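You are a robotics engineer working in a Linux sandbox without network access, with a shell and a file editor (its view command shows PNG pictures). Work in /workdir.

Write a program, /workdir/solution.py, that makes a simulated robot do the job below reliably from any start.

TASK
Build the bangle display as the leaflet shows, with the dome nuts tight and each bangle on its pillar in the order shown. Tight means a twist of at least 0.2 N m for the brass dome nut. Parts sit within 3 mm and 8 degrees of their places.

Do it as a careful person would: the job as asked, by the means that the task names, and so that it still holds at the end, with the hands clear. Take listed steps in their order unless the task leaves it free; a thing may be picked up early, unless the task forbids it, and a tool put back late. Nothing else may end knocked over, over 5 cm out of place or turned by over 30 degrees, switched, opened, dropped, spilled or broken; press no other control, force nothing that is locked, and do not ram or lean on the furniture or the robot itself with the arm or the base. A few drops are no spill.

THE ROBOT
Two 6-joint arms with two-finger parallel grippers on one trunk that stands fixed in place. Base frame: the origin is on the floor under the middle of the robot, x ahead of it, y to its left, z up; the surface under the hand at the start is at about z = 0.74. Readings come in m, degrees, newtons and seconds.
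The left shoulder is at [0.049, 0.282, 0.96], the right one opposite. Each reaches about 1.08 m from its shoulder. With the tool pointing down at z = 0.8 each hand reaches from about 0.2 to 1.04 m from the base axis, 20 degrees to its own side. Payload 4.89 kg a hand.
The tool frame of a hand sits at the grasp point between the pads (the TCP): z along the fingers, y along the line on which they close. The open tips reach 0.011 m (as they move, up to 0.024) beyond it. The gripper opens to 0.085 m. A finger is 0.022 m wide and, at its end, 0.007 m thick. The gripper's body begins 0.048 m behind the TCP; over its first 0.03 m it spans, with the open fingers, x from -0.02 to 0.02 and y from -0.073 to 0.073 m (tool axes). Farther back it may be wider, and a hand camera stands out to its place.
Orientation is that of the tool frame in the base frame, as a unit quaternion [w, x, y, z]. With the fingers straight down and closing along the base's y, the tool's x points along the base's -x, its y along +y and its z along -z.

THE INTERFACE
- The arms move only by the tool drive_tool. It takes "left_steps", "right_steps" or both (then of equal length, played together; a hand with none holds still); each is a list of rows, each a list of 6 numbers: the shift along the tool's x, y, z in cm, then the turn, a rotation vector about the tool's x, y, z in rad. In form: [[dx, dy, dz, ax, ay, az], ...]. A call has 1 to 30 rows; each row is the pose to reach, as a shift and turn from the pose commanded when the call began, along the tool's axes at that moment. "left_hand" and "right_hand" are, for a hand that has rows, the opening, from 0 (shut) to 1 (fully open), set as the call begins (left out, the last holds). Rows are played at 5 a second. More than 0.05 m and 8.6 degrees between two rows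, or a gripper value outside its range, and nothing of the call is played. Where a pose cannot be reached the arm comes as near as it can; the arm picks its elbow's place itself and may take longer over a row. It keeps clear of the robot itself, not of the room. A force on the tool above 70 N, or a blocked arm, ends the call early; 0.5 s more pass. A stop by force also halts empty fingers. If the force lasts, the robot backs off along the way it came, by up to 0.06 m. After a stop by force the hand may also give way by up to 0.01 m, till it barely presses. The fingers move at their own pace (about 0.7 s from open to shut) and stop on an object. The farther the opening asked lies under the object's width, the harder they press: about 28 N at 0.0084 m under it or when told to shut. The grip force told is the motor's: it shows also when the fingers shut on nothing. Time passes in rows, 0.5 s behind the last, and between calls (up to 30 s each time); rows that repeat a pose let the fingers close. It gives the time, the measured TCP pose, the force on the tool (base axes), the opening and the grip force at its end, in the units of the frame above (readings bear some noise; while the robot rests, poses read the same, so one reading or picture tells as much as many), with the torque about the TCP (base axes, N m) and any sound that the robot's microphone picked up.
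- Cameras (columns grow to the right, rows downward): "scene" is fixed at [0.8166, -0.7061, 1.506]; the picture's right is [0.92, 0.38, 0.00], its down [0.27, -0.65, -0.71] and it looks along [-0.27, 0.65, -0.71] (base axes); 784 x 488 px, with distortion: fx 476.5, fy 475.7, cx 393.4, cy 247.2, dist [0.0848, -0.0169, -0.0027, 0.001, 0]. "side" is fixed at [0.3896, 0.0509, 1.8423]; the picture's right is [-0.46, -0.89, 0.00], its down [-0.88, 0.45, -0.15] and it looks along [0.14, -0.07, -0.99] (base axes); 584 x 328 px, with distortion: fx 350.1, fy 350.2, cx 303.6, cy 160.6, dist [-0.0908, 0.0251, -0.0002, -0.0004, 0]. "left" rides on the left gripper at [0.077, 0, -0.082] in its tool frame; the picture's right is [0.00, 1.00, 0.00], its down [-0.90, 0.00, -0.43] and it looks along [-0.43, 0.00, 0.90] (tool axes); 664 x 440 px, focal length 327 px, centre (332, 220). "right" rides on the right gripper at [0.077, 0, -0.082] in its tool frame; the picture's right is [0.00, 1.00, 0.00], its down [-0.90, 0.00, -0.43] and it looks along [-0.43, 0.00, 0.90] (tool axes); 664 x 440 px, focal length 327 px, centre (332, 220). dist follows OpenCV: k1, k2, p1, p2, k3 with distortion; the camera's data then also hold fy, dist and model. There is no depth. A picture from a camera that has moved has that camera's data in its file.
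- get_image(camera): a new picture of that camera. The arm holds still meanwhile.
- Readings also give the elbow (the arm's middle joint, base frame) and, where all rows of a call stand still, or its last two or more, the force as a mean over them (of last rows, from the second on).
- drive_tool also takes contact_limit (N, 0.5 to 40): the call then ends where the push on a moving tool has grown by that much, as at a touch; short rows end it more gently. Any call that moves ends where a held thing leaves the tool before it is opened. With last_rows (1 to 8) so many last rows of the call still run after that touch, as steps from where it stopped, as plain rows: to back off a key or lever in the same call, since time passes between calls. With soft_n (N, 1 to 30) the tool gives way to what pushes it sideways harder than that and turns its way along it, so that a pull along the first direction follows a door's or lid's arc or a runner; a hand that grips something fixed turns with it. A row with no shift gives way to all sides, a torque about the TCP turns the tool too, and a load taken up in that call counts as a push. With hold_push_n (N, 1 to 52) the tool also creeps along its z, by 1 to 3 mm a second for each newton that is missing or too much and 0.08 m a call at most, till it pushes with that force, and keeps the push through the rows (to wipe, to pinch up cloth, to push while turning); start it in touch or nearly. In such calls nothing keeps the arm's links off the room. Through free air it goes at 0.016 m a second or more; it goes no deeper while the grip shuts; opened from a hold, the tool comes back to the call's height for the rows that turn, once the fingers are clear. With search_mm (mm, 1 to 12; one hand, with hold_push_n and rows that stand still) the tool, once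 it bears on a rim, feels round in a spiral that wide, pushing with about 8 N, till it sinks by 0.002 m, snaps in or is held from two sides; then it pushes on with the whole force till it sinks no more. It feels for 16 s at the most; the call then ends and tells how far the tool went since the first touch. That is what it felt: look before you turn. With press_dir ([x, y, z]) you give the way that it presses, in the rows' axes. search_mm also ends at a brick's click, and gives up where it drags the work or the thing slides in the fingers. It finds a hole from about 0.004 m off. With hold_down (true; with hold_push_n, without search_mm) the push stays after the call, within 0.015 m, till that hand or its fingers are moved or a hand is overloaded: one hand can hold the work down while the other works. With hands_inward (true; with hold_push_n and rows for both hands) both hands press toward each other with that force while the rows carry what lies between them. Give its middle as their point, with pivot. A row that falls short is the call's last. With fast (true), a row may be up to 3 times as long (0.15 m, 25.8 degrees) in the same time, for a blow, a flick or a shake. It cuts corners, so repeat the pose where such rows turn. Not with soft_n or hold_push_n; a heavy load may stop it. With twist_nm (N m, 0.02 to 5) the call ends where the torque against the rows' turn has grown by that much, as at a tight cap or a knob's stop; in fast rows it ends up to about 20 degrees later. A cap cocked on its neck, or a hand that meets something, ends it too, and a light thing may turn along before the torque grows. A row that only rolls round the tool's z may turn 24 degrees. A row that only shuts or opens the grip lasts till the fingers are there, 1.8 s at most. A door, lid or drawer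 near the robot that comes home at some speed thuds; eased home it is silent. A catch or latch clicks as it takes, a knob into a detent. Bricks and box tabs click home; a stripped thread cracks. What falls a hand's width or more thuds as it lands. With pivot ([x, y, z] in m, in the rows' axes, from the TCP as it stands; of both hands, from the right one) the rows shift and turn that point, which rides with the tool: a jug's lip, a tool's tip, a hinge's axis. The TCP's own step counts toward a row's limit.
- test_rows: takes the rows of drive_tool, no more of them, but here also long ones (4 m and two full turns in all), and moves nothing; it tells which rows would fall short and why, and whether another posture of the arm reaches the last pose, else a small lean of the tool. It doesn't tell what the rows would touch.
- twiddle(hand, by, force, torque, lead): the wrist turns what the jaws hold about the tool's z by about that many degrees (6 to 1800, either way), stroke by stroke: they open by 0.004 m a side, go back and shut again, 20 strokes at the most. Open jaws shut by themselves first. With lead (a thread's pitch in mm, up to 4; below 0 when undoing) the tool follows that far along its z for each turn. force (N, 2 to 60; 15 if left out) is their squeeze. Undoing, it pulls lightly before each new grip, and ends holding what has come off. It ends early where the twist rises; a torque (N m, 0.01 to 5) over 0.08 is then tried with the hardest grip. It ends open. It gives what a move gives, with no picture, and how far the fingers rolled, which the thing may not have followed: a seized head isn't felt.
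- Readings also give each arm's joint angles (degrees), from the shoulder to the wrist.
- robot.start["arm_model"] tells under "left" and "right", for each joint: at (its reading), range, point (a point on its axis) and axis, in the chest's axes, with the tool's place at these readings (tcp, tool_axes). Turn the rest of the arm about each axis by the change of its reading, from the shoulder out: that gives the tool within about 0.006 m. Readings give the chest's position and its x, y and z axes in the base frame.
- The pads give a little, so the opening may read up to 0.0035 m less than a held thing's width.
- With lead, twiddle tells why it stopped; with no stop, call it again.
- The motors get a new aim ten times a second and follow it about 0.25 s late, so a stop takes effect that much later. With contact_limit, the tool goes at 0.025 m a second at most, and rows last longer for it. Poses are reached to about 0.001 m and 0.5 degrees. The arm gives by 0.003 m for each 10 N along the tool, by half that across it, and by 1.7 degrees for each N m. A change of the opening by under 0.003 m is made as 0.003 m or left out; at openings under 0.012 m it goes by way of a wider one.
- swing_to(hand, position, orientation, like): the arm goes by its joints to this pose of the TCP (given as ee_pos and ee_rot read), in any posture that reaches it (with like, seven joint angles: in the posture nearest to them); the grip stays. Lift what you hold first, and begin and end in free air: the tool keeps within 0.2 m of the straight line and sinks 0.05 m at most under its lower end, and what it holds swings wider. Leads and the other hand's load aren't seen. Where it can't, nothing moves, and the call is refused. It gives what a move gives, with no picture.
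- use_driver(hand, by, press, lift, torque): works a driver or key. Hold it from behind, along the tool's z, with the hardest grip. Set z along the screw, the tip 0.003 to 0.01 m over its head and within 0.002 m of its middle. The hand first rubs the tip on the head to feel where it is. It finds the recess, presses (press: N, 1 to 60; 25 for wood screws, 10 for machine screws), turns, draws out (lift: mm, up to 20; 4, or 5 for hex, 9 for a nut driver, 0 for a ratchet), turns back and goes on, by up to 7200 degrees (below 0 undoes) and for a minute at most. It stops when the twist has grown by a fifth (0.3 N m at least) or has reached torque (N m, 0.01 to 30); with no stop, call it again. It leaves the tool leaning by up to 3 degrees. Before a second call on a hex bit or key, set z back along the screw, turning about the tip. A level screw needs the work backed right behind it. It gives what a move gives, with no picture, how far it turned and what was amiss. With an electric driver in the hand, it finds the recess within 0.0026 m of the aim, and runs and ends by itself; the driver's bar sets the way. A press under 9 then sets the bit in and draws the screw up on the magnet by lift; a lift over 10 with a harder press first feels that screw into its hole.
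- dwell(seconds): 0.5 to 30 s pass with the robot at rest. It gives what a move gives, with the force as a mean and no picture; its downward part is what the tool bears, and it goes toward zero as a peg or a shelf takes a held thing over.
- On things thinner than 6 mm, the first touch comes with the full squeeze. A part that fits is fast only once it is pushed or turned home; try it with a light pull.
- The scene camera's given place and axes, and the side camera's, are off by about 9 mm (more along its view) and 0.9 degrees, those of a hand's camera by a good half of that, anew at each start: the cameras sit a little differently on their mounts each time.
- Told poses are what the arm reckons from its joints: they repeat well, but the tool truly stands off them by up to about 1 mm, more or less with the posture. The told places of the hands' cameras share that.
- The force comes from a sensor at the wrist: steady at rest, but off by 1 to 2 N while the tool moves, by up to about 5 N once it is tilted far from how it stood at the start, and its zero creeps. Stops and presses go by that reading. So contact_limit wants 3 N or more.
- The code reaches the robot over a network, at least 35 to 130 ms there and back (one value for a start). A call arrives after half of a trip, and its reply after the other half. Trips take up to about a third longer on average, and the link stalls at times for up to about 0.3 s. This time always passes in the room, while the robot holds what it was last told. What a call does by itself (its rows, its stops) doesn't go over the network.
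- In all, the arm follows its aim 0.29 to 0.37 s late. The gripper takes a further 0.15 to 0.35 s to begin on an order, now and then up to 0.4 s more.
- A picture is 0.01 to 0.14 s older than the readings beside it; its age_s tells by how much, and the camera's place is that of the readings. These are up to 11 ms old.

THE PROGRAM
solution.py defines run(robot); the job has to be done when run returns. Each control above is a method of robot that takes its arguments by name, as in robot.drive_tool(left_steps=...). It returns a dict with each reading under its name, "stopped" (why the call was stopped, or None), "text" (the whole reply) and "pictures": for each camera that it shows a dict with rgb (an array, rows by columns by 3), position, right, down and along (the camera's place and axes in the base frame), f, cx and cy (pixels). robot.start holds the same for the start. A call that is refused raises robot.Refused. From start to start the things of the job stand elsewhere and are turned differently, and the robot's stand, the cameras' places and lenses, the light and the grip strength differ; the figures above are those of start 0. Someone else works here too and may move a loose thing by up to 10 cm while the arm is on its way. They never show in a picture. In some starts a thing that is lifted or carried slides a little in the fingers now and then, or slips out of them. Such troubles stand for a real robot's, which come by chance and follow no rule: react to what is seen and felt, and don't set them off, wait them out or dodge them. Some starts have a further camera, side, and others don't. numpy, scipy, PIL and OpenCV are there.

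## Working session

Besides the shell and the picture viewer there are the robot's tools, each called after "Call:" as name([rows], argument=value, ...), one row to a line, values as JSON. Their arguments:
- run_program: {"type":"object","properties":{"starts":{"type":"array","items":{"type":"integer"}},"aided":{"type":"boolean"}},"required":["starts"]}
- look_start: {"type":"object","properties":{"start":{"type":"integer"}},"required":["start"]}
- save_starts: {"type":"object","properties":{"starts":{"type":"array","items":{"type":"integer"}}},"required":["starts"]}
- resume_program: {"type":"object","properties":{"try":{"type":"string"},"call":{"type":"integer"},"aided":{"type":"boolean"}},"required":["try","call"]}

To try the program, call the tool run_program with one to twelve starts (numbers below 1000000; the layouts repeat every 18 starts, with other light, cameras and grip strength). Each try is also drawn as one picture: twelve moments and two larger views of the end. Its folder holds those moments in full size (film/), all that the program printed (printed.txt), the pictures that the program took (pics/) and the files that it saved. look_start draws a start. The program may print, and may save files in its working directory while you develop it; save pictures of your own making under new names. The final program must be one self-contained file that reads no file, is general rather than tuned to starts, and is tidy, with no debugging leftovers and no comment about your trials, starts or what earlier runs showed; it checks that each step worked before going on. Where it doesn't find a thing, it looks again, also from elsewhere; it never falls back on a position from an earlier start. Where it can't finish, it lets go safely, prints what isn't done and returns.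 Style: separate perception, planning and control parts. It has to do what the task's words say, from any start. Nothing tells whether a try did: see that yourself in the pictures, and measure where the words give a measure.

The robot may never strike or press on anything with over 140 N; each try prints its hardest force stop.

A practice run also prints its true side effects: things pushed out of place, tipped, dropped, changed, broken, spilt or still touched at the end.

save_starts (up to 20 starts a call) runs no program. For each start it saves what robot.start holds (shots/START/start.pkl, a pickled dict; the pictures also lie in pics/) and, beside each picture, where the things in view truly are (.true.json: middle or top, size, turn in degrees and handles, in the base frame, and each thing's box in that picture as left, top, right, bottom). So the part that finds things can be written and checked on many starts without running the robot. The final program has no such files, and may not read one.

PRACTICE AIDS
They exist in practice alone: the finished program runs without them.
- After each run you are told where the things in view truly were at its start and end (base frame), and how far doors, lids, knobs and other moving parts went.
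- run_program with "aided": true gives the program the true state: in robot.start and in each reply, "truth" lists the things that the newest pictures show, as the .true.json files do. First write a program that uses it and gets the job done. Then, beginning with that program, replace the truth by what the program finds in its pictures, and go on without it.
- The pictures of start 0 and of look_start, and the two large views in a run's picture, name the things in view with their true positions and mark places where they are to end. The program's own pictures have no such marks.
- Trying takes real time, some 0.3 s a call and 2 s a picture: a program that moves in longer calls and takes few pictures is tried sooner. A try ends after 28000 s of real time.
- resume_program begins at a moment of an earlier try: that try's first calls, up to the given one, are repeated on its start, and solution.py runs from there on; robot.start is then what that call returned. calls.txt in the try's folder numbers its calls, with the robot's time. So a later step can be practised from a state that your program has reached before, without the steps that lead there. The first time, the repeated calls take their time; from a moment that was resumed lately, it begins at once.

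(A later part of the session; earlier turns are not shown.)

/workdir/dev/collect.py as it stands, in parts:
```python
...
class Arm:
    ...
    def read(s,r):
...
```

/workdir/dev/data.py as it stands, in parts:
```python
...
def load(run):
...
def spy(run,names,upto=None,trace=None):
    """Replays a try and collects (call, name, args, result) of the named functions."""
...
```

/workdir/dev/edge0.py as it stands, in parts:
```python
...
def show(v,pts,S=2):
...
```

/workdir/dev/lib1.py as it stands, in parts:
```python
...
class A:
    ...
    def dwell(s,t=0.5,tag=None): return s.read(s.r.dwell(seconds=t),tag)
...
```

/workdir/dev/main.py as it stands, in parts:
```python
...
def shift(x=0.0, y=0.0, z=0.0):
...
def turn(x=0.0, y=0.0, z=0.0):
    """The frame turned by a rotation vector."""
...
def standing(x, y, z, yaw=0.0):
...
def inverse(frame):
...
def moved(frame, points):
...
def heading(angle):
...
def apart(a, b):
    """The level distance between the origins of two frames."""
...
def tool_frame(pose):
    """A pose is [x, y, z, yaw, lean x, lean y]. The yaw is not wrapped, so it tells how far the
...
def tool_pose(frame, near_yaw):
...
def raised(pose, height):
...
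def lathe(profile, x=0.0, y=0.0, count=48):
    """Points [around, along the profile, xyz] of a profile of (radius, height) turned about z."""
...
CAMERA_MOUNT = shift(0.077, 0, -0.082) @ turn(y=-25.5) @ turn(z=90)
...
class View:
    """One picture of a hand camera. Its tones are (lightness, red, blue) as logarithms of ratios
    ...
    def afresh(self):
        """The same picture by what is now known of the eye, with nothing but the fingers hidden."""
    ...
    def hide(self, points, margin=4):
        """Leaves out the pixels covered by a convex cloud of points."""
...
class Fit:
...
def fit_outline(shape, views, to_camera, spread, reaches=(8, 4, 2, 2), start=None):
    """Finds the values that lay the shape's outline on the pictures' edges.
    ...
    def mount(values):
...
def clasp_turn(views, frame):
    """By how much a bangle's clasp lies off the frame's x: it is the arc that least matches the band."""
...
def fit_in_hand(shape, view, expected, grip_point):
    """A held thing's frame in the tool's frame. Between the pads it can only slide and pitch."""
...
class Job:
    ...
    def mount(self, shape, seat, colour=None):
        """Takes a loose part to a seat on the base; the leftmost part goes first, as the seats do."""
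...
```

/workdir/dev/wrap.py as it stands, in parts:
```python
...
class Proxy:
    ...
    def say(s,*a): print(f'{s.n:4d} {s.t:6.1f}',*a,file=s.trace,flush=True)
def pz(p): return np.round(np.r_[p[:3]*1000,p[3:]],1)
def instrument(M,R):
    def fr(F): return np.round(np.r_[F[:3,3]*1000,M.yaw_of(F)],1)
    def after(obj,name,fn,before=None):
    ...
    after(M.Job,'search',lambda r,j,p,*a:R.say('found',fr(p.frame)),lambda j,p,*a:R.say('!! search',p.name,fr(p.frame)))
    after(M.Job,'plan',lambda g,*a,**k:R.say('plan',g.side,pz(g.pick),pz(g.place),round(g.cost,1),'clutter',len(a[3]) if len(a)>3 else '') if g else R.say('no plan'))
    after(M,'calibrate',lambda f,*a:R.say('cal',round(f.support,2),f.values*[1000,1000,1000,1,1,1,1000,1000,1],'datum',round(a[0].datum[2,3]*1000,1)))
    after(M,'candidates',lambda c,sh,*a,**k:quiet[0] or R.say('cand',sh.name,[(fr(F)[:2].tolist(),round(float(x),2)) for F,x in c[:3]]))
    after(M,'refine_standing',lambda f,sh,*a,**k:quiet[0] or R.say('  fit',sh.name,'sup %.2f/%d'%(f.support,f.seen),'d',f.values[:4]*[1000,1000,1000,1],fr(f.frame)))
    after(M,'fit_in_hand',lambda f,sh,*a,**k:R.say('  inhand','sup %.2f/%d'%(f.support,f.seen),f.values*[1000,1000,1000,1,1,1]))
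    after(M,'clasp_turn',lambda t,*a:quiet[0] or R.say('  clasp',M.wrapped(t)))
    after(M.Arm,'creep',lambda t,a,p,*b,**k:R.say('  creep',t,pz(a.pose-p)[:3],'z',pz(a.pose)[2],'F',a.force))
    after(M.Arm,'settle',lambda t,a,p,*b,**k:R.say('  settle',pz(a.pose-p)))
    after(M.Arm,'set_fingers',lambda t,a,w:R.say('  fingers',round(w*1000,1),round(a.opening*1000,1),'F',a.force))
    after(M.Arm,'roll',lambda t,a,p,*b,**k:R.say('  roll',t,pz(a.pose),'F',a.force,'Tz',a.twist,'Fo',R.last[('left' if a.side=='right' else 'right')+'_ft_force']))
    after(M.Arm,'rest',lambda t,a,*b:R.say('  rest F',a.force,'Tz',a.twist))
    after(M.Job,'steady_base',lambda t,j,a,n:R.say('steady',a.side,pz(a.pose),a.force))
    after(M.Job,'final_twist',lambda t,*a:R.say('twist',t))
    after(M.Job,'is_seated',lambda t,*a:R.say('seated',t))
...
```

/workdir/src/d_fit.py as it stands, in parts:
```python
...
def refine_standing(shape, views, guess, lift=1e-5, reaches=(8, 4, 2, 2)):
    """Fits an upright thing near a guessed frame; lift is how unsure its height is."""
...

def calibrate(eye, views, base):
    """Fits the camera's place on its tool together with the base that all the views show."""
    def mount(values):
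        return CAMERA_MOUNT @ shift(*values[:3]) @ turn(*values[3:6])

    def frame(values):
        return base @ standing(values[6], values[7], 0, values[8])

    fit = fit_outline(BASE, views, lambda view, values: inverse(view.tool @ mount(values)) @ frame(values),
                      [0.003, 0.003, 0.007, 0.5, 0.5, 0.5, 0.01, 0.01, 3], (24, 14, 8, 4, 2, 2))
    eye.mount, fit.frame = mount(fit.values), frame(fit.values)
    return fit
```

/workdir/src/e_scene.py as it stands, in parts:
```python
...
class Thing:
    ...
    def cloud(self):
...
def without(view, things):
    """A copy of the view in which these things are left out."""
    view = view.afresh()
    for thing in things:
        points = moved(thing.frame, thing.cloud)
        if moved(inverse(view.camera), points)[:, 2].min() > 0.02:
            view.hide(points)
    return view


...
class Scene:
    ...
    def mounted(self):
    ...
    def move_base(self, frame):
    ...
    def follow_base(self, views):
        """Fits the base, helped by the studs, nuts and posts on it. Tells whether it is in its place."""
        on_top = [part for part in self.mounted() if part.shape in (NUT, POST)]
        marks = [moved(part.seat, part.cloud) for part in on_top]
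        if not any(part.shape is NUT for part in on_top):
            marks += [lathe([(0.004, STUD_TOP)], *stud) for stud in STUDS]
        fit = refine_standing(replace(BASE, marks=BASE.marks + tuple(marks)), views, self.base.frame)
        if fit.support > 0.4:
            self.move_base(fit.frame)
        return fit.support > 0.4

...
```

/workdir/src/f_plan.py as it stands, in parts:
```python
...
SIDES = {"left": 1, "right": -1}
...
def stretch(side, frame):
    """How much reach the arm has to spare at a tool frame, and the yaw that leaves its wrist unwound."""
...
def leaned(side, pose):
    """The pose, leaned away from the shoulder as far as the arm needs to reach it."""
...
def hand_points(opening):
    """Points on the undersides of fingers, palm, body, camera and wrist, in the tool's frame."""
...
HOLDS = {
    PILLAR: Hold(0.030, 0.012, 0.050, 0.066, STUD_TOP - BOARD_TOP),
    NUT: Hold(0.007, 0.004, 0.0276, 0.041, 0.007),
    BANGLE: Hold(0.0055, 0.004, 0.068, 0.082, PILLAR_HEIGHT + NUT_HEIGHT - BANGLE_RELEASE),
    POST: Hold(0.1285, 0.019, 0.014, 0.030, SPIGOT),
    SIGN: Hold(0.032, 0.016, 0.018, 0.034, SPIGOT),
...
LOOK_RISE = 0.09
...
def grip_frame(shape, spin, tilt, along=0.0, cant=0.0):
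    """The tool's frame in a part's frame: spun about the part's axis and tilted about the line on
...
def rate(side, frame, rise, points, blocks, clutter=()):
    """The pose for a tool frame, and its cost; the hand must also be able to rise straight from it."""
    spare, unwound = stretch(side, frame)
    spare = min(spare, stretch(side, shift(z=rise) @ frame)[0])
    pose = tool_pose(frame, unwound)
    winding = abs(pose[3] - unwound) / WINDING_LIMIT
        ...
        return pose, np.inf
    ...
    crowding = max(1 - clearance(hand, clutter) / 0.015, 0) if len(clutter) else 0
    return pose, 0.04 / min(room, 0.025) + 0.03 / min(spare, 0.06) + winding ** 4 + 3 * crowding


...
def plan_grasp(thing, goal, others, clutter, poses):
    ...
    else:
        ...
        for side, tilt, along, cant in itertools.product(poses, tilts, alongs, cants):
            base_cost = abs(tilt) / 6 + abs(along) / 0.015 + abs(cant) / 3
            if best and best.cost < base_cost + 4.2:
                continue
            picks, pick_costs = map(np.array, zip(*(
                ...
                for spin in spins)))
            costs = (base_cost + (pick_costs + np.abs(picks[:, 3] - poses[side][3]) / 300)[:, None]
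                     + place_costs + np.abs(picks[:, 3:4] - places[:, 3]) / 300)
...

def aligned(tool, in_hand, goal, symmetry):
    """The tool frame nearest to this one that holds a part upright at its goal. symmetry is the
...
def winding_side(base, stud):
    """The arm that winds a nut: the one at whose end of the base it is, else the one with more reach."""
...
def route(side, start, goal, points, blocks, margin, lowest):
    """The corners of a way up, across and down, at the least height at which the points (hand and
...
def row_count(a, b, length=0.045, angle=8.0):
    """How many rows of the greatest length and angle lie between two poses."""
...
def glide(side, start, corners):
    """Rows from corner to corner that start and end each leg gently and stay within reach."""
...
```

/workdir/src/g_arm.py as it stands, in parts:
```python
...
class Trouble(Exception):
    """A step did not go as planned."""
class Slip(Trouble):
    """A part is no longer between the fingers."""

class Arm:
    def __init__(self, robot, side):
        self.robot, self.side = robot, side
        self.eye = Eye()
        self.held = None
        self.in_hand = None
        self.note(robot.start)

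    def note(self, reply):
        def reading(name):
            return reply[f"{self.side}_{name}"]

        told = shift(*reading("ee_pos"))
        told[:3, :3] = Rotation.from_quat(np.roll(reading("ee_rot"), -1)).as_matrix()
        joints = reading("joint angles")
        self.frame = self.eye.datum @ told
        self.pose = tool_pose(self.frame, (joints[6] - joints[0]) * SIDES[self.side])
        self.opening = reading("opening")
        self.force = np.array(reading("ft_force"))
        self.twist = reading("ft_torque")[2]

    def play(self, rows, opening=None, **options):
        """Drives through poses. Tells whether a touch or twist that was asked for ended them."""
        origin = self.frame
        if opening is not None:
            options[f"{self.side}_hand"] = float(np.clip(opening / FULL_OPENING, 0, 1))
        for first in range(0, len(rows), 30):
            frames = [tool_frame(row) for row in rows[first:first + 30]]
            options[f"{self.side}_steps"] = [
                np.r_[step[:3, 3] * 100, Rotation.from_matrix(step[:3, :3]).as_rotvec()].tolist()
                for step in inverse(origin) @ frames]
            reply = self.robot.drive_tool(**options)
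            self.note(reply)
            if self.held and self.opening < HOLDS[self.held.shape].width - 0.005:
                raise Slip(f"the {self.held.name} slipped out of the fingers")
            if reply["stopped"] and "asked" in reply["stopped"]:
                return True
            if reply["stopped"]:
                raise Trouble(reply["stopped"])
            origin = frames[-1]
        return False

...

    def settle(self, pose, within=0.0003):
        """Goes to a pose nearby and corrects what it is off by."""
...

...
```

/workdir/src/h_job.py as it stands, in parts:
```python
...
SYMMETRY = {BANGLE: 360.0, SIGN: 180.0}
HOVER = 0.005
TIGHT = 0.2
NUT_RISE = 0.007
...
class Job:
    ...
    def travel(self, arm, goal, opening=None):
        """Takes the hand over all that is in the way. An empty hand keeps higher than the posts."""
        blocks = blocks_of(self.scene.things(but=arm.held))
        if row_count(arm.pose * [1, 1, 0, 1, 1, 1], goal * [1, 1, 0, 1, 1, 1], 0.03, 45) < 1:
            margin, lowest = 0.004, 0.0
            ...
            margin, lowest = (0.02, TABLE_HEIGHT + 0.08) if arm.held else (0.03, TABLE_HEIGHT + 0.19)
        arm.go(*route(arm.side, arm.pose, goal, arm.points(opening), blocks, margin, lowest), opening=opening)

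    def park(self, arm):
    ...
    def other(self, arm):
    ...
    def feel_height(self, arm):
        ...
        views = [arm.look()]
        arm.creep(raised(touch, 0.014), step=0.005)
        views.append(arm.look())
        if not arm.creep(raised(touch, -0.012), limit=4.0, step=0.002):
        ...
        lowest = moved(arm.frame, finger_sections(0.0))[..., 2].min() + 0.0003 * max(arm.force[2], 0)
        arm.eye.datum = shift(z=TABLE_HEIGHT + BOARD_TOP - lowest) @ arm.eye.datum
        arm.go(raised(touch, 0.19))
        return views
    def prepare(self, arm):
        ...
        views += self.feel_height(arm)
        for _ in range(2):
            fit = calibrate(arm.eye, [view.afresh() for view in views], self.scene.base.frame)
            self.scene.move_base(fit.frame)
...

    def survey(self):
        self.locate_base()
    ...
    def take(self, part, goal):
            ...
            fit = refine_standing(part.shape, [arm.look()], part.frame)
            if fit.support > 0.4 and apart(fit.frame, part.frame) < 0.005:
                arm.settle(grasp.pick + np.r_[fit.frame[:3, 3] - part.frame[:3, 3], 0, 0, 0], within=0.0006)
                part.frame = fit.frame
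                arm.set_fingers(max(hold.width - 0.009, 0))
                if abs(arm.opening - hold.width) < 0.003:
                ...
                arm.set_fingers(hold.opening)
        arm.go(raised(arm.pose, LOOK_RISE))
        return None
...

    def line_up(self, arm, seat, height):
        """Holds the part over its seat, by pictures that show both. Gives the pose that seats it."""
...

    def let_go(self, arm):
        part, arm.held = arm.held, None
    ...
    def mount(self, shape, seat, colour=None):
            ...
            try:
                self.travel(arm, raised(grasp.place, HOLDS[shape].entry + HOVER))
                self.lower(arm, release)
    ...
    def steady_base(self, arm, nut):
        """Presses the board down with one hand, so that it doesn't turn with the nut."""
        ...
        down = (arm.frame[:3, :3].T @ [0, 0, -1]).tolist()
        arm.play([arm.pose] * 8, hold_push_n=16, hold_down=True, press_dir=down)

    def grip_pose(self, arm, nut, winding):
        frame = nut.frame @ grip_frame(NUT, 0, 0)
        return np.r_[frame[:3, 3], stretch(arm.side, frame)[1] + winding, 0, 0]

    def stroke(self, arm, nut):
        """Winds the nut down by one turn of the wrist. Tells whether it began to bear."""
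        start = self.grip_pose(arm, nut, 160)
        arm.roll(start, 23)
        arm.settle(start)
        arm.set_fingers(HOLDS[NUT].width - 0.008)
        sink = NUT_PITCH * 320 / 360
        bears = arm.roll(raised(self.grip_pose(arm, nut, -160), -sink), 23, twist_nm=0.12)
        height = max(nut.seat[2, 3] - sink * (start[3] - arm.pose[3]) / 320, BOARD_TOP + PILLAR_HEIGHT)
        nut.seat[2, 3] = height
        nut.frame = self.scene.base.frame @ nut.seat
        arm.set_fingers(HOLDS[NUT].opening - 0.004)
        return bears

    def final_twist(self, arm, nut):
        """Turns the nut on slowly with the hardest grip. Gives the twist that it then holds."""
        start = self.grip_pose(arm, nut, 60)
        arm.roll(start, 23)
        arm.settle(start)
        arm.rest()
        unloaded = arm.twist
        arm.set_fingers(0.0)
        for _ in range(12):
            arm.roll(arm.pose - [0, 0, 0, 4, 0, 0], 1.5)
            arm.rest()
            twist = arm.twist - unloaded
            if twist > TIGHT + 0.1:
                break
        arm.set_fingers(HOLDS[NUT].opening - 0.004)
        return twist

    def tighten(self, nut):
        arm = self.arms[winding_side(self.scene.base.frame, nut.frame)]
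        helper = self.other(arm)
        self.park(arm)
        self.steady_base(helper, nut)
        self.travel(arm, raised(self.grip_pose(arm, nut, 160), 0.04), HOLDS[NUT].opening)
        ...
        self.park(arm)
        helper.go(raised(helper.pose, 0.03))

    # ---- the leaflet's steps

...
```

View /workdir/v/a.png

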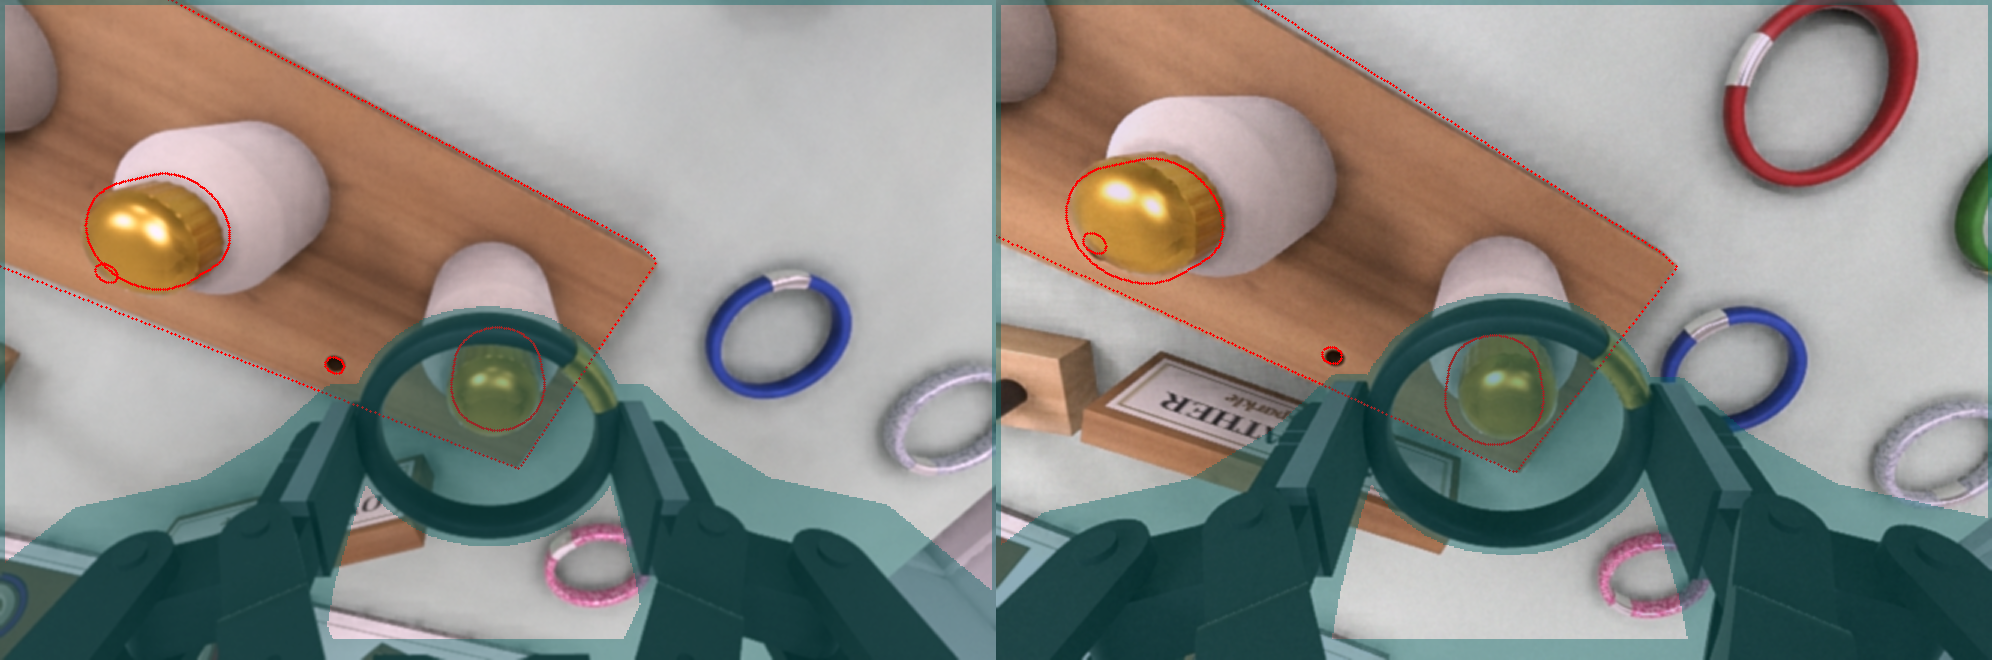

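```bash
cd /workdir && cat > dev/t.py <<'E'
from data import *
C=pickle.load(open('dev/cal.pkl','rb'))
def par(m):
    d=inverse(CAMERA_MOUNT)@m; return np.r_[d[:3,3]*1000,np.degrees(Rotation.from_matrix(d[:3,:3]).as_rotvec())]
print(par(C['0','left'][0]),par(C['0','right'][0]))
for run in ('014_start0','014_start3','014_start7'):
    got,M,R=spy(run,['calibrate'],50)
    for n,_,(eye,views,base),f in got[::2]:
        print(run,n)
        x=np.zeros(9); mount=lambda v:CAMERA_MOUNT@shift(*v[:3])@turn(*v[3:6]); fr=lambda v:base@standing(v[6],v[7],0,v[8])
        for reaches in ((24,14,8,4,2,2),(8,4,2,2),(8,4,2,2),(4,2,2)):
            eye.mount=mount(x); V=[v.afresh() for v in views]
            f=M.fit_outline(M.BASE,V,lambda view,v:inverse(view.tool@mount(v))@fr(v),[0.003,0.003,0.007,.5,.5,.5,.01,.01,3],reaches,x); x=f.values
            print('  ',round(f.support,3),par(mount(x)),fr(x)[:2,3]*1000)
E
python3 dev/t.py
```

```text
[  2.44  -1.28 -10.32  -0.41   0.24   0.08] [ 0.2  -0.81 -4.23  0.55  0.4  -0.18]
014_start0 25
   0.932 [ 2.34 -1.24 -9.99 -0.39  0.25  0.09] [620.44  19.21]
   0.99 [  2.34  -1.26 -10.02  -0.4    0.25   0.09] [620.45  19.21]
   0.99 [  2.33  -1.26 -10.03  -0.4    0.25   0.09] [620.45  19.2 ]
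   0.99 [  2.33  -1.27 -10.03  -0.4    0.25   0.09] [620.45  19.2 ]
014_start0 48
   0.956 [ 0.14 -0.96 -4.65  0.51  0.41 -0.15] [618.58  19.26]
   0.956 [ 0.14 -0.98 -4.64  0.51  0.41 -0.15] [618.58  19.27]
   0.956 [ 0.14 -0.98 -4.65  0.51  0.41 -0.15] [618.58  19.26]
   0.957 [ 0.14 -0.98 -4.65  0.51  0.41 -0.15] [618.58  19.26]
014_start3 25
   0.98 [ 0.7  -1.1   3.29  0.04  0.49  0.09] [711.11 -80.23]
   0.979 [ 0.7  -1.11  3.29  0.04  0.49  0.09] [711.11 -80.23]
   0.979 [ 0.7  -1.11  3.29  0.04  0.49  0.09] [711.11 -80.23]
   0.98 [ 0.7  -1.11  3.29  0.04  0.49  0.09] [711.11 -80.23]
014_start3 48
   0.99 [-1.63  2.2   5.05  0.1   0.08  0.28] [713.5 -81.1]
   0.99 [-1.62  2.22  5.03  0.1   0.08  0.28] [713.5 -81.1]
   0.99 [-1.62  2.21  5.03  0.1   0.08  0.28] [713.5  -81.09]
   0.99 [-1.63  2.22  5.03  0.1   0.08  0.28] [713.5  -81.09]
014_start7 25
   0.985 [-4.12  6.44  2.5  -0.25  0.34 -0.61] [623.6  119.67]
   0.989 [-4.14  6.47  2.44 -0.24  0.34 -0.61] [623.6  119.67]
   0.989 [-4.15  6.47  2.44 -0.24  0.35 -0.61] [623.6  119.67]
   0.988 [-4.14  6.47  2.44 -0.24  0.35 -0.61] [623.6  119.67]
014_start7 48
   0.992 [-0.21  2.86 -4.52 -0.21  0.13 -0.35] [622.8  120.48]
   0.992 [-0.21  2.87 -4.53 -0.21  0.13 -0.36] [622.8  120.48]
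   0.992 [-0.2   2.87 -4.53 -0.21  0.13 -0.36] [622.79 120.48]
   0.992 [-0.21  2.87 -4.53 -0.21  0.13 -0.36] [622.8  120.48]
```

```bash
cd /workdir && python3 - <<'E'
p='src/d_fit.py'; s=open(p).read()
a=s.index("def calibrate(")
s=s[:a]+'''def calibrate(eye, views, base):
    """Fits the camera's place on its tool together with the base that all the views show."""
    def mount(values):
        return CAMERA_MOUNT @ shift(*values[:3]) @ turn(*values[3:6])

    def frame(values):
        return base @ standing(values[6], values[7], 0, values[8])

    def fit_from(start, reaches):
        eye.mount = mount(start)
        return fit_outline(BASE, [view.afresh() for view in views],
                           lambda view, values: inverse(view.tool @ mount(values)) @ frame(values),
                           [0.003, 0.003, 0.007, 0.5, 0.5, 0.5, 0.01, 0.01, 3], reaches, start)

    rough = fit_from(np.zeros(9), (24, 14, 8, 4, 2, 2)).values
    fit = max((fit_from(rough + np.r_[x, y, np.zeros(7)], (8, 4, 2, 2))
               for x, y in ((0, 0), (0.003, 0), (-0.003, 0), (0, 0.003), (0, -0.003))), key=lambda fit: fit.support)
    eye.mount, fit.frame = mount(fit.values), frame(fit.values)
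    return fit


'''
open(p,'w').write(s)

p='src/e_scene.py'; s=open(p).read()
s=s.replace('''        points = moved(thing.frame, thing.cloud)
        if moved(inverse(view.camera), points)[:, 2].min() > 0.02:
            view.hide(points)
''','''        pieces = [thing.cloud]
        if thing.shape.hollow:
            sections = thing.shape.solids[0][::3]
            pieces = np.concatenate([sections, np.roll(sections, 1, 0)], 1)
        for piece in moved(thing.frame, pieces):
            if moved(inverse(view.camera), piece)[:, 2].min() > 0.02:
                view.hide(piece)
''')
a=s.index("        on_top = ["); b=s.index("        if fit.support > 0.4")
s=s[:a]+'''        def clouds(*shapes):
            return tuple(moved(part.seat, part.cloud) for part in self.mounted() if part.shape in shapes)

        tops = clouds(NUT) + tuple(lathe([(0.004, STUD_TOP)], *stud) for stud in STUDS[len(clouds(NUT)):])
        display = replace(BASE, solids=BASE.solids + clouds(PILLAR, BANGLE), marks=BASE.marks + tops + clouds(POST))
        fit = refine_standing(display, views, self.base.frame)
'''+s[b:]
open(p,'w').write(s)

p='src/g_arm.py'; s=open(p).read()
a=s.index("class Arm:")
s=s[:a]+'''class Arm:
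    """pose and frame are where the tool is measured to be; aim is the pose that it was told.
    They differ by a fraction of a millimetre that comes out anew with each move."""

    def __init__(self, robot, side):
        self.robot, self.side = robot, side
        self.eye = Eye()
        self.held = None
        self.in_hand = None
        self.note(robot.start)
        self.aim = self.pose

    def note(self, reply):
        def reading(name):
            return reply[f"{self.side}_{name}"]

        told = shift(*reading("ee_pos"))
        told[:3, :3] = Rotation.from_quat(np.roll(reading("ee_rot"), -1)).as_matrix()
        joints = reading("joint angles")
        self.frame = self.eye.datum @ told
        self.pose = tool_pose(self.frame, (joints[6] - joints[0]) * SIDES[self.side])
        self.opening = reading("opening")
        self.force = np.array(reading("ft_force"))
        self.twist = reading("ft_torque")[2]

    def move_datum(self, offset):
        self.eye.datum = shift(*offset) @ self.eye.datum
        self.frame = shift(*offset) @ self.frame
        self.pose, self.aim = (pose + np.r_[offset, 0, 0, 0] for pose in (self.pose, self.aim))

    def drive(self, rows, **options):
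        """One call of the robot. Keeps track of the aim and gives the reason of a stop, if any."""
        steps = inverse(tool_frame(self.aim)) @ [tool_frame(row) for row in rows]
        options[f"{self.side}_steps"] = [
            np.r_[step[:3, 3] * 100, Rotation.from_matrix(step[:3, :3]).as_rotvec()].tolist() for step in steps]
        reply = self.robot.drive_tool(**options)
        self.note(reply)
        before, self.aim = self.aim, np.array(rows[-1])
        way = self.aim - before
        if reply["stopped"] and "contact_limit" in options and way[:3].any():
            self.aim = before + way * ((self.pose - before)[:3] @ way[:3]) / (way[:3] @ way[:3])
        if row_count(self.pose, self.aim, 0.0025, 1.5) > 1 or (reply["stopped"] and "contact_limit" not in options):
            self.aim = self.pose
        elif np.linalg.norm(way[:3]) > 0.02:
            self.aim = self.aim + 0.3 * (self.pose - self.aim)
        return reply["stopped"]

    def play(self, rows, opening=None, **options):
        """Drives through poses. Tells whether a touch or twist that was asked for ended them."""
        if opening is not None:
            options[f"{self.side}_hand"] = float(np.clip(opening / FULL_OPENING, 0, 1))
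        for first in range(0, len(rows), 30):
            stopped = self.drive(rows[first:first + 30], **options)
            if self.held and self.opening < HOLDS[self.held.shape].width - 0.005:
                raise Slip(f"the {self.held.name} slipped out of the fingers")
            if stopped and "asked" in stopped:
                return True
            if stopped:
                raise Trouble(stopped)
        return False

    def go(self, *corners, opening=None):
        for _ in range(3):
            rows = glide(self.side, self.aim, corners)
            self.play(rows, opening)
            if row_count(self.pose, rows[-1], 0.0025, 1.5) < 1:
                return
            corners = corners[-1:]
        raise Trouble(f"the {self.side} arm fell short")

    def creep(self, pose, limit=5.0, step=0.004):
        """Goes straight toward a pose until something is touched. Tells whether it was."""
        rows = np.linspace(self.aim, pose, int(row_count(self.aim, pose, step, 2.0)) + 2)[1:]
        return self.play([leaned(self.side, row) for row in rows], contact_limit=limit)

    def roll(self, pose, step, **options):
        return self.play(np.linspace(self.aim, pose, int(abs(pose[3] - self.aim[3]) / step) + 2)[1:], **options)

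    def centre(self, point, target):
        """Brings a point of the tool's frame over a target, by small hops until one lands well."""
        for gain in (1.0, 0.3, 0.3, 0.3, 0.3, 0.3, 0.3):
            miss = target - moved(self.frame, point)
            if np.hypot(miss[0], miss[1]) < 0.00033 and abs(miss[2]) < 0.001:
                break
            aim = self.aim + gain * np.r_[miss, 0, 0, 0]
            self.play([raised(aim, 0.004), raised(aim, 0.002), aim])

    def set_fingers(self, opening):
        self.play([self.aim], opening)

    def rest(self, seconds=0.5):
        self.note(self.robot.dwell(seconds=seconds))

    def look(self):
        return View(self.robot.get_image(camera=self.side)["pictures"][self.side], self.eye, self.opening)

    def points(self, opening=None):
        """The hand and its load as points in the tool's frame."""
        points = hand_points(max(self.opening, opening or 0))
        return np.vstack([points, moved(self.in_hand, self.held.cloud[::3])]) if self.held else points

    def load_frame(self):
        return self.frame @ self.in_hand


'''
open(p,'w').write(s)

p='src/f_plan.py'; s=open(p).read()
s=s.replace("base_cost = abs(tilt) / 6 + abs(along) / 0.015 + abs(cant) / 3\n","""base_cost = abs(tilt) / 6 + abs(along) / 0.015 + abs(cant) / 3
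            base_cost += 1.0 * (np.linalg.norm(poses[side][:2] - thing.frame[:2, 3]) > 0.1)
""")
s=s.replace("np.abs(picks[:, 3] - poses[side][3]) / 300)","np.abs(picks[:, 3] - poses[side][3]) / 150)")
s=s.replace("    return pose, 0.04 / min(room, 0.025) + 0.03 / min(spare, 0.06) + winding ** 4 + 3 * crowding","    return pose, 0.04 / min(room, 0.025) + 0.03 / min(spare, 0.06) - 0.5 * min(spare, 0.3) + winding ** 4 + 3 * crowding")
s=s.replace("base_cost + 4.2","base_cost + 3.9")
open(p,'w').write(s)

p='src/h_job.py'; s=open(p).read()
s=s.replace("HOVER = 0.005\n","")
s=s.replace("if row_count(arm.pose * [1, 1, 0, 1, 1, 1], goal","if row_count(arm.aim * [1, 1, 0, 1, 1, 1], goal").replace("route(arm.side, arm.pose, goal","route(arm.side, arm.aim, goal")
s=s.replace("        arm.eye.datum = shift(z=TABLE_HEIGHT + BOARD_TOP - lowest) @ arm.eye.datum\n","        arm.move_datum([0, 0, TABLE_HEIGHT + BOARD_TOP - lowest])\n")
s=s.replace('''        arm.creep(raised(touch, 0.014), step=0.005)
''','''        arm.go(raised(touch, 0.1))
        arm.creep(raised(touch, 0.014), step=0.005)
''')
a=s.index("        for _ in range(2):\n            fit = calibrate"); b=s.index("    def survey")
s=s[:a]+'''        fit = calibrate(arm.eye, views, self.scene.base.frame)
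        if fit.support < 0.75:
            raise Trouble(f"the {arm.side} camera could not be calibrated")
        if arm.side == "left":
            self.scene.move_base(fit.frame)
        else:
            arm.move_datum(self.scene.base.frame[:3, 3] - fit.frame[:3, 3])
        return [view.afresh() for view in views]

'''+s[b:]
s=s.replace('''                arm.settle(grasp.pick + np.r_[fit.frame[:3, 3] - part.frame[:3, 3], 0, 0, 0], within=0.0006)
                part.frame = fit.frame
''','''                if apart(fit.frame, part.frame) > 0.0007:
                    arm.play([arm.aim + np.r_[fit.frame[:3, 3] - part.frame[:3, 3], 0, 0, 0]])
                part.frame = fit.frame
''')
s=s.replace("arm.go(raised(arm.pose, LOOK_RISE))","arm.go(raised(arm.aim, LOOK_RISE))").replace("helper.go(raised(helper.pose, 0.03))","helper.go(raised(helper.aim, 0.04))")
a=s.index("    def line_up("); b=s.index("    def let_go")
s=s[:a]+'''    def sight_seat(self, arm, seat):
        """Measures the held part and the base in one picture. Gives the pose that seats the part."""
        part, view = arm.held, arm.look()
        arm.in_hand = fit_in_hand(part.shape, view, arm.in_hand, [0, 0, HOLDS[part.shape].height]).frame
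        part.frame = view.tool @ arm.in_hand
        if part.shape is BANGLE:
            arm.in_hand = arm.in_hand @ turn(z=clasp_turn([view], part.frame))
        if not self.scene.follow_base([without(view, [part])]):
            raise Trouble("the base is not in its place")
        goal = aligned(arm.frame, arm.in_hand, self.scene.base.frame @ seat, SYMMETRY.get(part.shape))
        return tool_pose(goal, arm.pose[3])

    def line_up(self, arm, seat):
        """Brings the held part upright just over the rim of its seat."""
        entry = HOLDS[arm.held.shape].entry
        for attempt in range(5):
            seated = self.sight_seat(arm, seat)
            if row_count(arm.pose, raised(seated, entry + 0.004), 0.003, 1.5) < 1:
                return
            level = row_count(arm.pose, np.r_[seated[:2], arm.pose[2], seated[3:]], 0.006, 4.0) < 1
            arm.go(raised(seated, entry + (0.004 if level else 0.015)))
        raise Trouble(f"the {arm.held.name} could not be lined up")

    def lower(self, arm, seat):
        """Lowers the held part onto its seat, trying all round if it lands on a rim."""
        part = arm.held
        entry = HOLDS[part.shape].entry
        nudges = [(0, 0)] * 3 + [radius * heading(angle) for radius in (0.001, 0.002) for angle in range(0, 360, 60)]
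        for attempt, nudge in enumerate(nudges):
            if attempt < 3:
                self.line_up(arm, seat)
            target = (self.scene.base.frame @ seat)[:3, 3]
            arm.centre(arm.in_hand[:3, 3], target + [*nudge, entry + 0.003])
            seated = raised(arm.aim, target[2] - arm.load_frame()[2, 3])
            for level, step in ((entry - 0.006, 0.002), (0.005, 0.004), (-0.003, 0.002)):
                if seated[2] + level < arm.aim[2] - 0.002 and arm.creep(raised(seated, level), 7.0, step):
                    break
            if arm.pose[2] - seated[2] < 0.003:
                return
            arm.go(raised(seated, entry + 0.004))
        raise Trouble(f"the {part.name} does not go onto its seat")

'''+s[b:]
s=s.replace("HOLDS[shape].entry + HOVER))","HOLDS[shape].entry + 0.015))")
s=s.replace("arm.play([arm.pose] * 8, hold_push_n","arm.play([arm.aim] * 8, hold_push_n")
a=s.index("    def grip_pose("); b=s.index("    # ---- the leaflet's steps")
s=s[:a]+'''    def grip_pose(self, arm, nut, winding):
        frame = nut.frame @ grip_frame(NUT, 0, 0)
        return np.r_[frame[:3, 3], stretch(arm.side, frame)[1] + winding, 0, 0]

    def stroke(self, arm, nut):
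        """Winds the nut down by one turn of the wrist. Tells whether it began to bear."""
        start = self.grip_pose(arm, nut, 160)
        arm.roll(start, 23)
        arm.set_fingers(HOLDS[NUT].width - 0.008)
        sink = min(NUT_PITCH * 320 / 360, nut.seat[2, 3] - BOARD_TOP - PILLAR_HEIGHT)
        bears = arm.roll(raised(self.grip_pose(arm, nut, -160), -sink), 23, twist_nm=0.12)
        fall = shift(z=-sink * (start[3] - arm.pose[3]) / 320)
        nut.seat, nut.frame = fall @ nut.seat, fall @ nut.frame
        arm.set_fingers(HOLDS[NUT].opening - 0.004)
        return bears

    def final_twist(self, arm, nut):
        """Turns the nut on slowly with the hardest grip. Gives the greatest twist that it held."""
        arm.roll(self.grip_pose(arm, nut, 60), 23)
        arm.rest()
        unloaded, twists = arm.twist, []
        arm.set_fingers(0.0)
        while len(twists) < 16 and max(twists, default=0) < TIGHT + 0.09:
            arm.roll(arm.aim - [0, 0, 0, 3, 0, 0], 1.6)
            twists.append(arm.twist - unloaded)
        arm.set_fingers(HOLDS[NUT].opening - 0.004)
        return max(twists)

    def tighten(self, nut):
        arm = self.arms[winding_side(self.scene.base.frame, nut.frame)]
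        helper = self.other(arm)
        self.park(arm)
        self.steady_base(helper, nut)
        self.travel(arm, raised(self.grip_pose(arm, nut, 160), 0.04), HOLDS[NUT].opening)
        nut.frame = refine_standing(NUT, [arm.look()], nut.frame).frame
        arm.creep(self.grip_pose(arm, nut, 160))
        for _ in range(12):
            if self.stroke(arm, nut) and self.final_twist(arm, nut) > TIGHT + 0.04:
                break
        else:
            raise Trouble("a dome nut does not get tight")
        nut.seat[2, 3] = BOARD_TOP + PILLAR_HEIGHT
        arm.go(raised(arm.aim, LOOK_RISE))
        self.park(arm)
        helper.go(raised(helper.aim, 0.04))

'''+s[b:]
open(p,'w').write(s)
p='dev/wrap.py'; s=open(p).read()
s=s.replace("""    after(M.Arm,'settle',lambda t,a,p,*b,**k:R.say('  settle',pz(a.pose-p)))""","""    after(M.Arm,'centre',lambda t,a,p,q:R.say('  centre',(M.moved(a.frame,p)-q)*1000))""")
s=s.replace("""R.say('  roll',t,pz(a.pose),'F',a.force,'Tz',a.twist,'Fo',R.last[('left' if a.side=='right' else 'right')+'_ft_force']))""","""R.say('  roll',t,pz(a.pose),'F',a.force,'Tz',a.twist))""")
s=s.replace("""after(M.Arm,'set_fingers',lambda t,a,w:R.say(""","""after(M.Arm,'set_fingers',lambda t,a,w:R.say(""")
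open(p,'w').write(s)
E
dev/mk.sh
```

```text
(no output)
```

Call:
run_program(starts=[0,3,7,8], aided=true)

```text
start 0: the program ran to its end; ended at 1239 s after 605 calls; force stops 0; side effects: none; picture: runs/016_start0/film.png
truly, at the start (base frame, m): oak display base middle [0.62, 0.019, 0.789], turned -93.0 degrees; cream velvet pillar middle [0.485, -0.192, 0.771], turned -142.0 degrees; cream velvet pillar middle [0.592, -0.232, 0.771], turned -173.0 degrees; cream velvet pillar middle [0.826, -0.171, 0.771], turned -76.0 degrees; black display bangle middle [0.718, 0.373, 0.745], turned -136.0 degrees; tan display bangle middle [0.71, -0.265, 0.745], turned -170.0 degrees; red display bangle middle [0.426, 0.157, 0.745], turned -115.0 degrees; brown studded display bangle middle [0.529, -0.335, 0.745], turned -123.0 degrees; pink glitter display bangle middle [0.755, 0.26, 0.745], turned -108.0 degrees; silver glitter display bangle middle [0.578, 0.382, 0.745], turned 6.0 degrees; blue display bangle middle [0.576, 0.261, 0.745], turned -149.0 degrees; green display bangle middle [0.444, 0.397, 0.745], turned 158.0 degrees; purple display bangle middle [0.636, -0.37, 0.745], turned -75.0 degrees; black sign post middle [0.752, -0.109, 0.827], turned -108.0 degrees; black sign post middle [0.735, -0.16, 0.827], turned -108.0 degrees; header sign middle [0.777, 0.073, 0.765], turned 131.0 degrees
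truly, at the end (base frame, m): oak display base middle [0.617, 0.019, 0.789], turned -94.0 degrees; cream velvet pillar middle [0.601, 0.02, 0.793], turned -146.0 degrees; cream velvet pillar middle [0.595, -0.08, 0.793], turned -177.0 degrees; cream velvet pillar middle [0.607, 0.119, 0.793], turned -80.0 degrees; black display bangle middle [0.609, 0.121, 0.767], turned 151.0 degrees; tan display bangle middle [0.606, 0.116, 0.778], turned -177.0 degrees; red display bangle middle [0.608, 0.119, 0.789], turned -158.0 degrees; brown studded display bangle middle [0.601, 0.019, 0.767], turned 155.0 degrees; pink glitter display bangle middle [0.602, 0.019, 0.778], turned 178.0 degrees; silver glitter display bangle middle [0.602, 0.021, 0.789], turned -161.0 degrees; blue display bangle middle [0.596, -0.079, 0.767], turned 151.0 degrees; green display bangle middle [0.595, -0.08, 0.778], turned 178.0 degrees; purple display bangle middle [0.595, -0.08, 0.789], turned -159.0 degrees; black sign post middle [0.666, 0.066, 0.829], turned -112.0 degrees; black sign post middle [0.66, -0.034, 0.829], turned -112.0 degrees; header sign middle [0.664, 0.017, 0.922], turned 86.0 degrees
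the dome nut slipped out of the fingers
calls 605 t 1239.1 cpu 38

start 3: the program ran to its end; ended at 1193 s after 615 calls; force stops 0; side effects: none; picture: runs/016_start3/film.png
truly, at the start (base frame, m): oak display base middle [0.712, -0.08, 0.789], turned -90.0 degrees; cream velvet pillar middle [0.542, -0.2, 0.771], turned -87.0 degrees; cream velvet pillar middle [0.696, -0.324, 0.771], turned -103.0 degrees; cream velvet pillar middle [0.828, -0.31, 0.771], turned 92.0 degrees; black display bangle middle [0.904, 0.232, 0.745], turned 21.0 degrees; tan display bangle middle [0.895, -0.436, 0.745], turned 35.0 degrees; red display bangle middle [0.554, 0.042, 0.745], turned 40.0 degrees; brown studded display bangle middle [0.574, -0.283, 0.745], turned 169.0 degrees; pink glitter display bangle middle [0.758, 0.148, 0.745], turned 138.0 degrees; silver glitter display bangle middle [0.681, 0.259, 0.745], turned -69.0 degrees; blue display bangle middle [0.602, 0.14, 0.745], turned -3.0 degrees; green display bangle middle [0.573, 0.27, 0.745], turned 121.0 degrees; purple display bangle middle [0.611, -0.423, 0.745], turned 122.0 degrees; black sign post middle [0.875, -0.18, 0.827], turned -78.0 degrees; black sign post middle [0.887, -0.233, 0.827], turned -78.0 degrees; header sign middle [0.86, 0.044, 0.765], turned 107.0 degrees
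truly, at the end (base frame, m): oak display base middle [0.711, -0.081, 0.789], turned -90.0 degrees; cream velvet pillar middle [0.695, 0.019, 0.793], turned -87.0 degrees; cream velvet pillar middle [0.695, -0.181, 0.793], turned -103.0 degrees; cream velvet pillar middle [0.695, -0.081, 0.793], turned 93.0 degrees; black display bangle middle [0.694, 0.02, 0.767], turned 155.0 degrees; tan display bangle middle [0.694, 0.018, 0.778], turned -179.0 degrees; red display bangle middle [0.695, 0.018, 0.789], turned -154.0 degrees; brown studded display bangle middle [0.695, -0.081, 0.767], turned 157.0 degrees; pink glitter display bangle middle [0.694, -0.08, 0.778], turned -180.0 degrees; silver glitter display bangle middle [0.694, -0.081, 0.789], turned -157.0 degrees; blue display bangle middle [0.695, -0.182, 0.767], turned 158.0 degrees; green display bangle middle [0.695, -0.18, 0.778], turned -180.0 degrees; purple display bangle middle [0.695, -0.182, 0.789], turned -156.0 degrees; black sign post middle [0.843, -0.118, 0.747], turned 179.0 degrees; black sign post middle [0.758, -0.046, 0.769], turned 1.0 degrees; header sign middle [0.739, -0.081, 0.795], turned 89.0 degrees
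calls 615 t 1192.6 cpu 36

start 7: the program ran to its end; ended at 1213 s after 595 calls; force stops 0; side effects: none; picture: runs/016_start7/film.png
truly, at the start (base frame, m): oak display base middle [0.624, 0.12, 0.789], turned -89.0 degrees; cream velvet pillar middle [0.492, 0.016, 0.771], turned -180.0 degrees; cream velvet pillar middle [0.726, -0.156, 0.771], turned -97.0 degrees; cream velvet pillar middle [0.804, 0.142, 0.771], turned -177.0 degrees; black display bangle middle [0.852, 0.464, 0.745], turned 79.0 degrees; tan display bangle middle [0.826, -0.268, 0.745], turned 141.0 degrees; red display bangle middle [0.486, 0.291, 0.745], turned -82.0 degrees; brown studded display bangle middle [0.478, -0.216, 0.745], turned -175.0 degrees; pink glitter display bangle middle [0.733, 0.399, 0.745], turned -9.0 degrees; silver glitter display bangle middle [0.582, 0.479, 0.745], turned 55.0 degrees; blue display bangle middle [0.596, 0.344, 0.745], turned -117.0 degrees; green display bangle middle [0.468, 0.405, 0.745], turned 15.0 degrees; purple display bangle middle [0.629, -0.23, 0.745], turned -55.0 degrees; black sign post middle [0.76, 0.049, 0.827], turned -74.0 degrees; black sign post middle [0.775, -0.003, 0.827], turned -74.0 degrees; header sign middle [0.726, 0.175, 0.765], turned -86.0 degrees
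truly, at the end (base frame, m): oak display base middle [0.622, 0.121, 0.789], turned -90.0 degrees; cream velvet pillar middle [0.605, 0.121, 0.793], turned -180.0 degrees; cream velvet pillar middle [0.606, 0.021, 0.793], turned -98.0 degrees; cream velvet pillar middle [0.605, 0.22, 0.793], turned -177.0 degrees; black display bangle middle [0.606, 0.22, 0.767], turned 155.0 degrees; tan display bangle middle [0.606, 0.221, 0.778], turned -177.0 degrees; red display bangle middle [0.606, 0.22, 0.789], turned -154.0 degrees; brown studded display bangle middle [0.606, 0.121, 0.767], turned 155.0 degrees; pink glitter display bangle middle [0.607, 0.121, 0.778], turned 178.0 degrees; silver glitter display bangle middle [0.606, 0.121, 0.789], turned -156.0 degrees; blue display bangle middle [0.607, 0.021, 0.767], turned 152.0 degrees; green display bangle middle [0.607, 0.02, 0.778], turned -177.0 degrees; purple display bangle middle [0.606, 0.021, 0.789], turned -156.0 degrees; black sign post middle [0.667, 0.171, 0.829], turned -74.0 degrees; black sign post middle [0.668, 0.071, 0.829], turned -74.0 degrees; header sign middle [0.668, 0.122, 0.922], turned -90.0 degrees
calls 595 t 1213.0 cpu 35

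start 8: the program ran to its end; ended at 1089 s after 546 calls; force stops 0; side effects: stand blue is still touched; picture: runs/016_start8/film.png
truly, at the start (base frame, m): oak display base middle [0.762, -0.03, 0.789], turned -90.0 degrees; cream velvet pillar middle [0.607, -0.207, 0.771], turned -108.0 degrees; cream velvet pillar middle [0.898, -0.251, 0.771], turned 71.0 degrees; cream velvet pillar middle [0.809, -0.27, 0.771], turned -173.0 degrees; black display bangle middle [0.923, 0.304, 0.745], turned 50.0 degrees; tan display bangle middle [0.967, -0.361, 0.745], turned -38.0 degrees; red display bangle middle [0.758, 0.194, 0.745], turned -37.0 degrees; brown studded display bangle middle [0.659, -0.448, 0.745], turned 88.0 degrees; pink glitter display bangle middle [0.865, 0.198, 0.745], turned 93.0 degrees; silver glitter display bangle middle [0.616, 0.238, 0.745], turned -131.0 degrees; blue display bangle middle [0.813, 0.315, 0.745], turned -16.0 degrees; green display bangle middle [0.609, 0.121, 0.745], turned -54.0 degrees; purple display bangle middle [0.712, -0.291, 0.745], turned 46.0 degrees; black sign post middle [0.905, -0.122, 0.827], turned -72.0 degrees; black sign post middle [0.922, -0.173, 0.827], turned -72.0 degrees; header sign middle [0.953, 0.125, 0.765], turned 80.0 degrees
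truly, at the end (base frame, m): oak display base middle [0.759, -0.031, 0.789], turned -91.0 degrees; cream velvet pillar middle [0.743, 0.07, 0.793], turned -108.0 degrees; cream velvet pillar middle [0.742, -0.03, 0.793], turned 71.0 degrees; cream velvet pillar middle [0.741, -0.13, 0.793], turned -175.0 degrees; black display bangle middle [0.745, 0.07, 0.767], turned 157.0 degrees; tan display bangle middle [0.967, -0.361, 0.745], turned -38.0 degrees; red display bangle middle [0.758, 0.194, 0.745], turned -37.0 degrees; brown studded display bangle middle [0.743, -0.031, 0.767], turned 153.0 degrees; pink glitter display bangle middle [0.865, 0.198, 0.745], turned 93.0 degrees; silver glitter display bangle middle [0.616, 0.238, 0.745], turned -131.0 degrees; blue display bangle middle [0.743, -0.132, 0.854], turned 146.0 degrees; green display bangle middle [0.609, 0.121, 0.745], turned -54.0 degrees; purple display bangle middle [0.712, -0.291, 0.745], turned 46.0 degrees; black sign post middle [0.905, -0.122, 0.827], turned -72.0 degrees; black sign post middle [0.922, -0.173, 0.827], turned -72.0 degrees; header sign middle [0.953, 0.125, 0.765], turned 80.0 degrees
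Not done: the blue bangle does not go onto its seat
calls 546 t 1089.2 cpu 30
```

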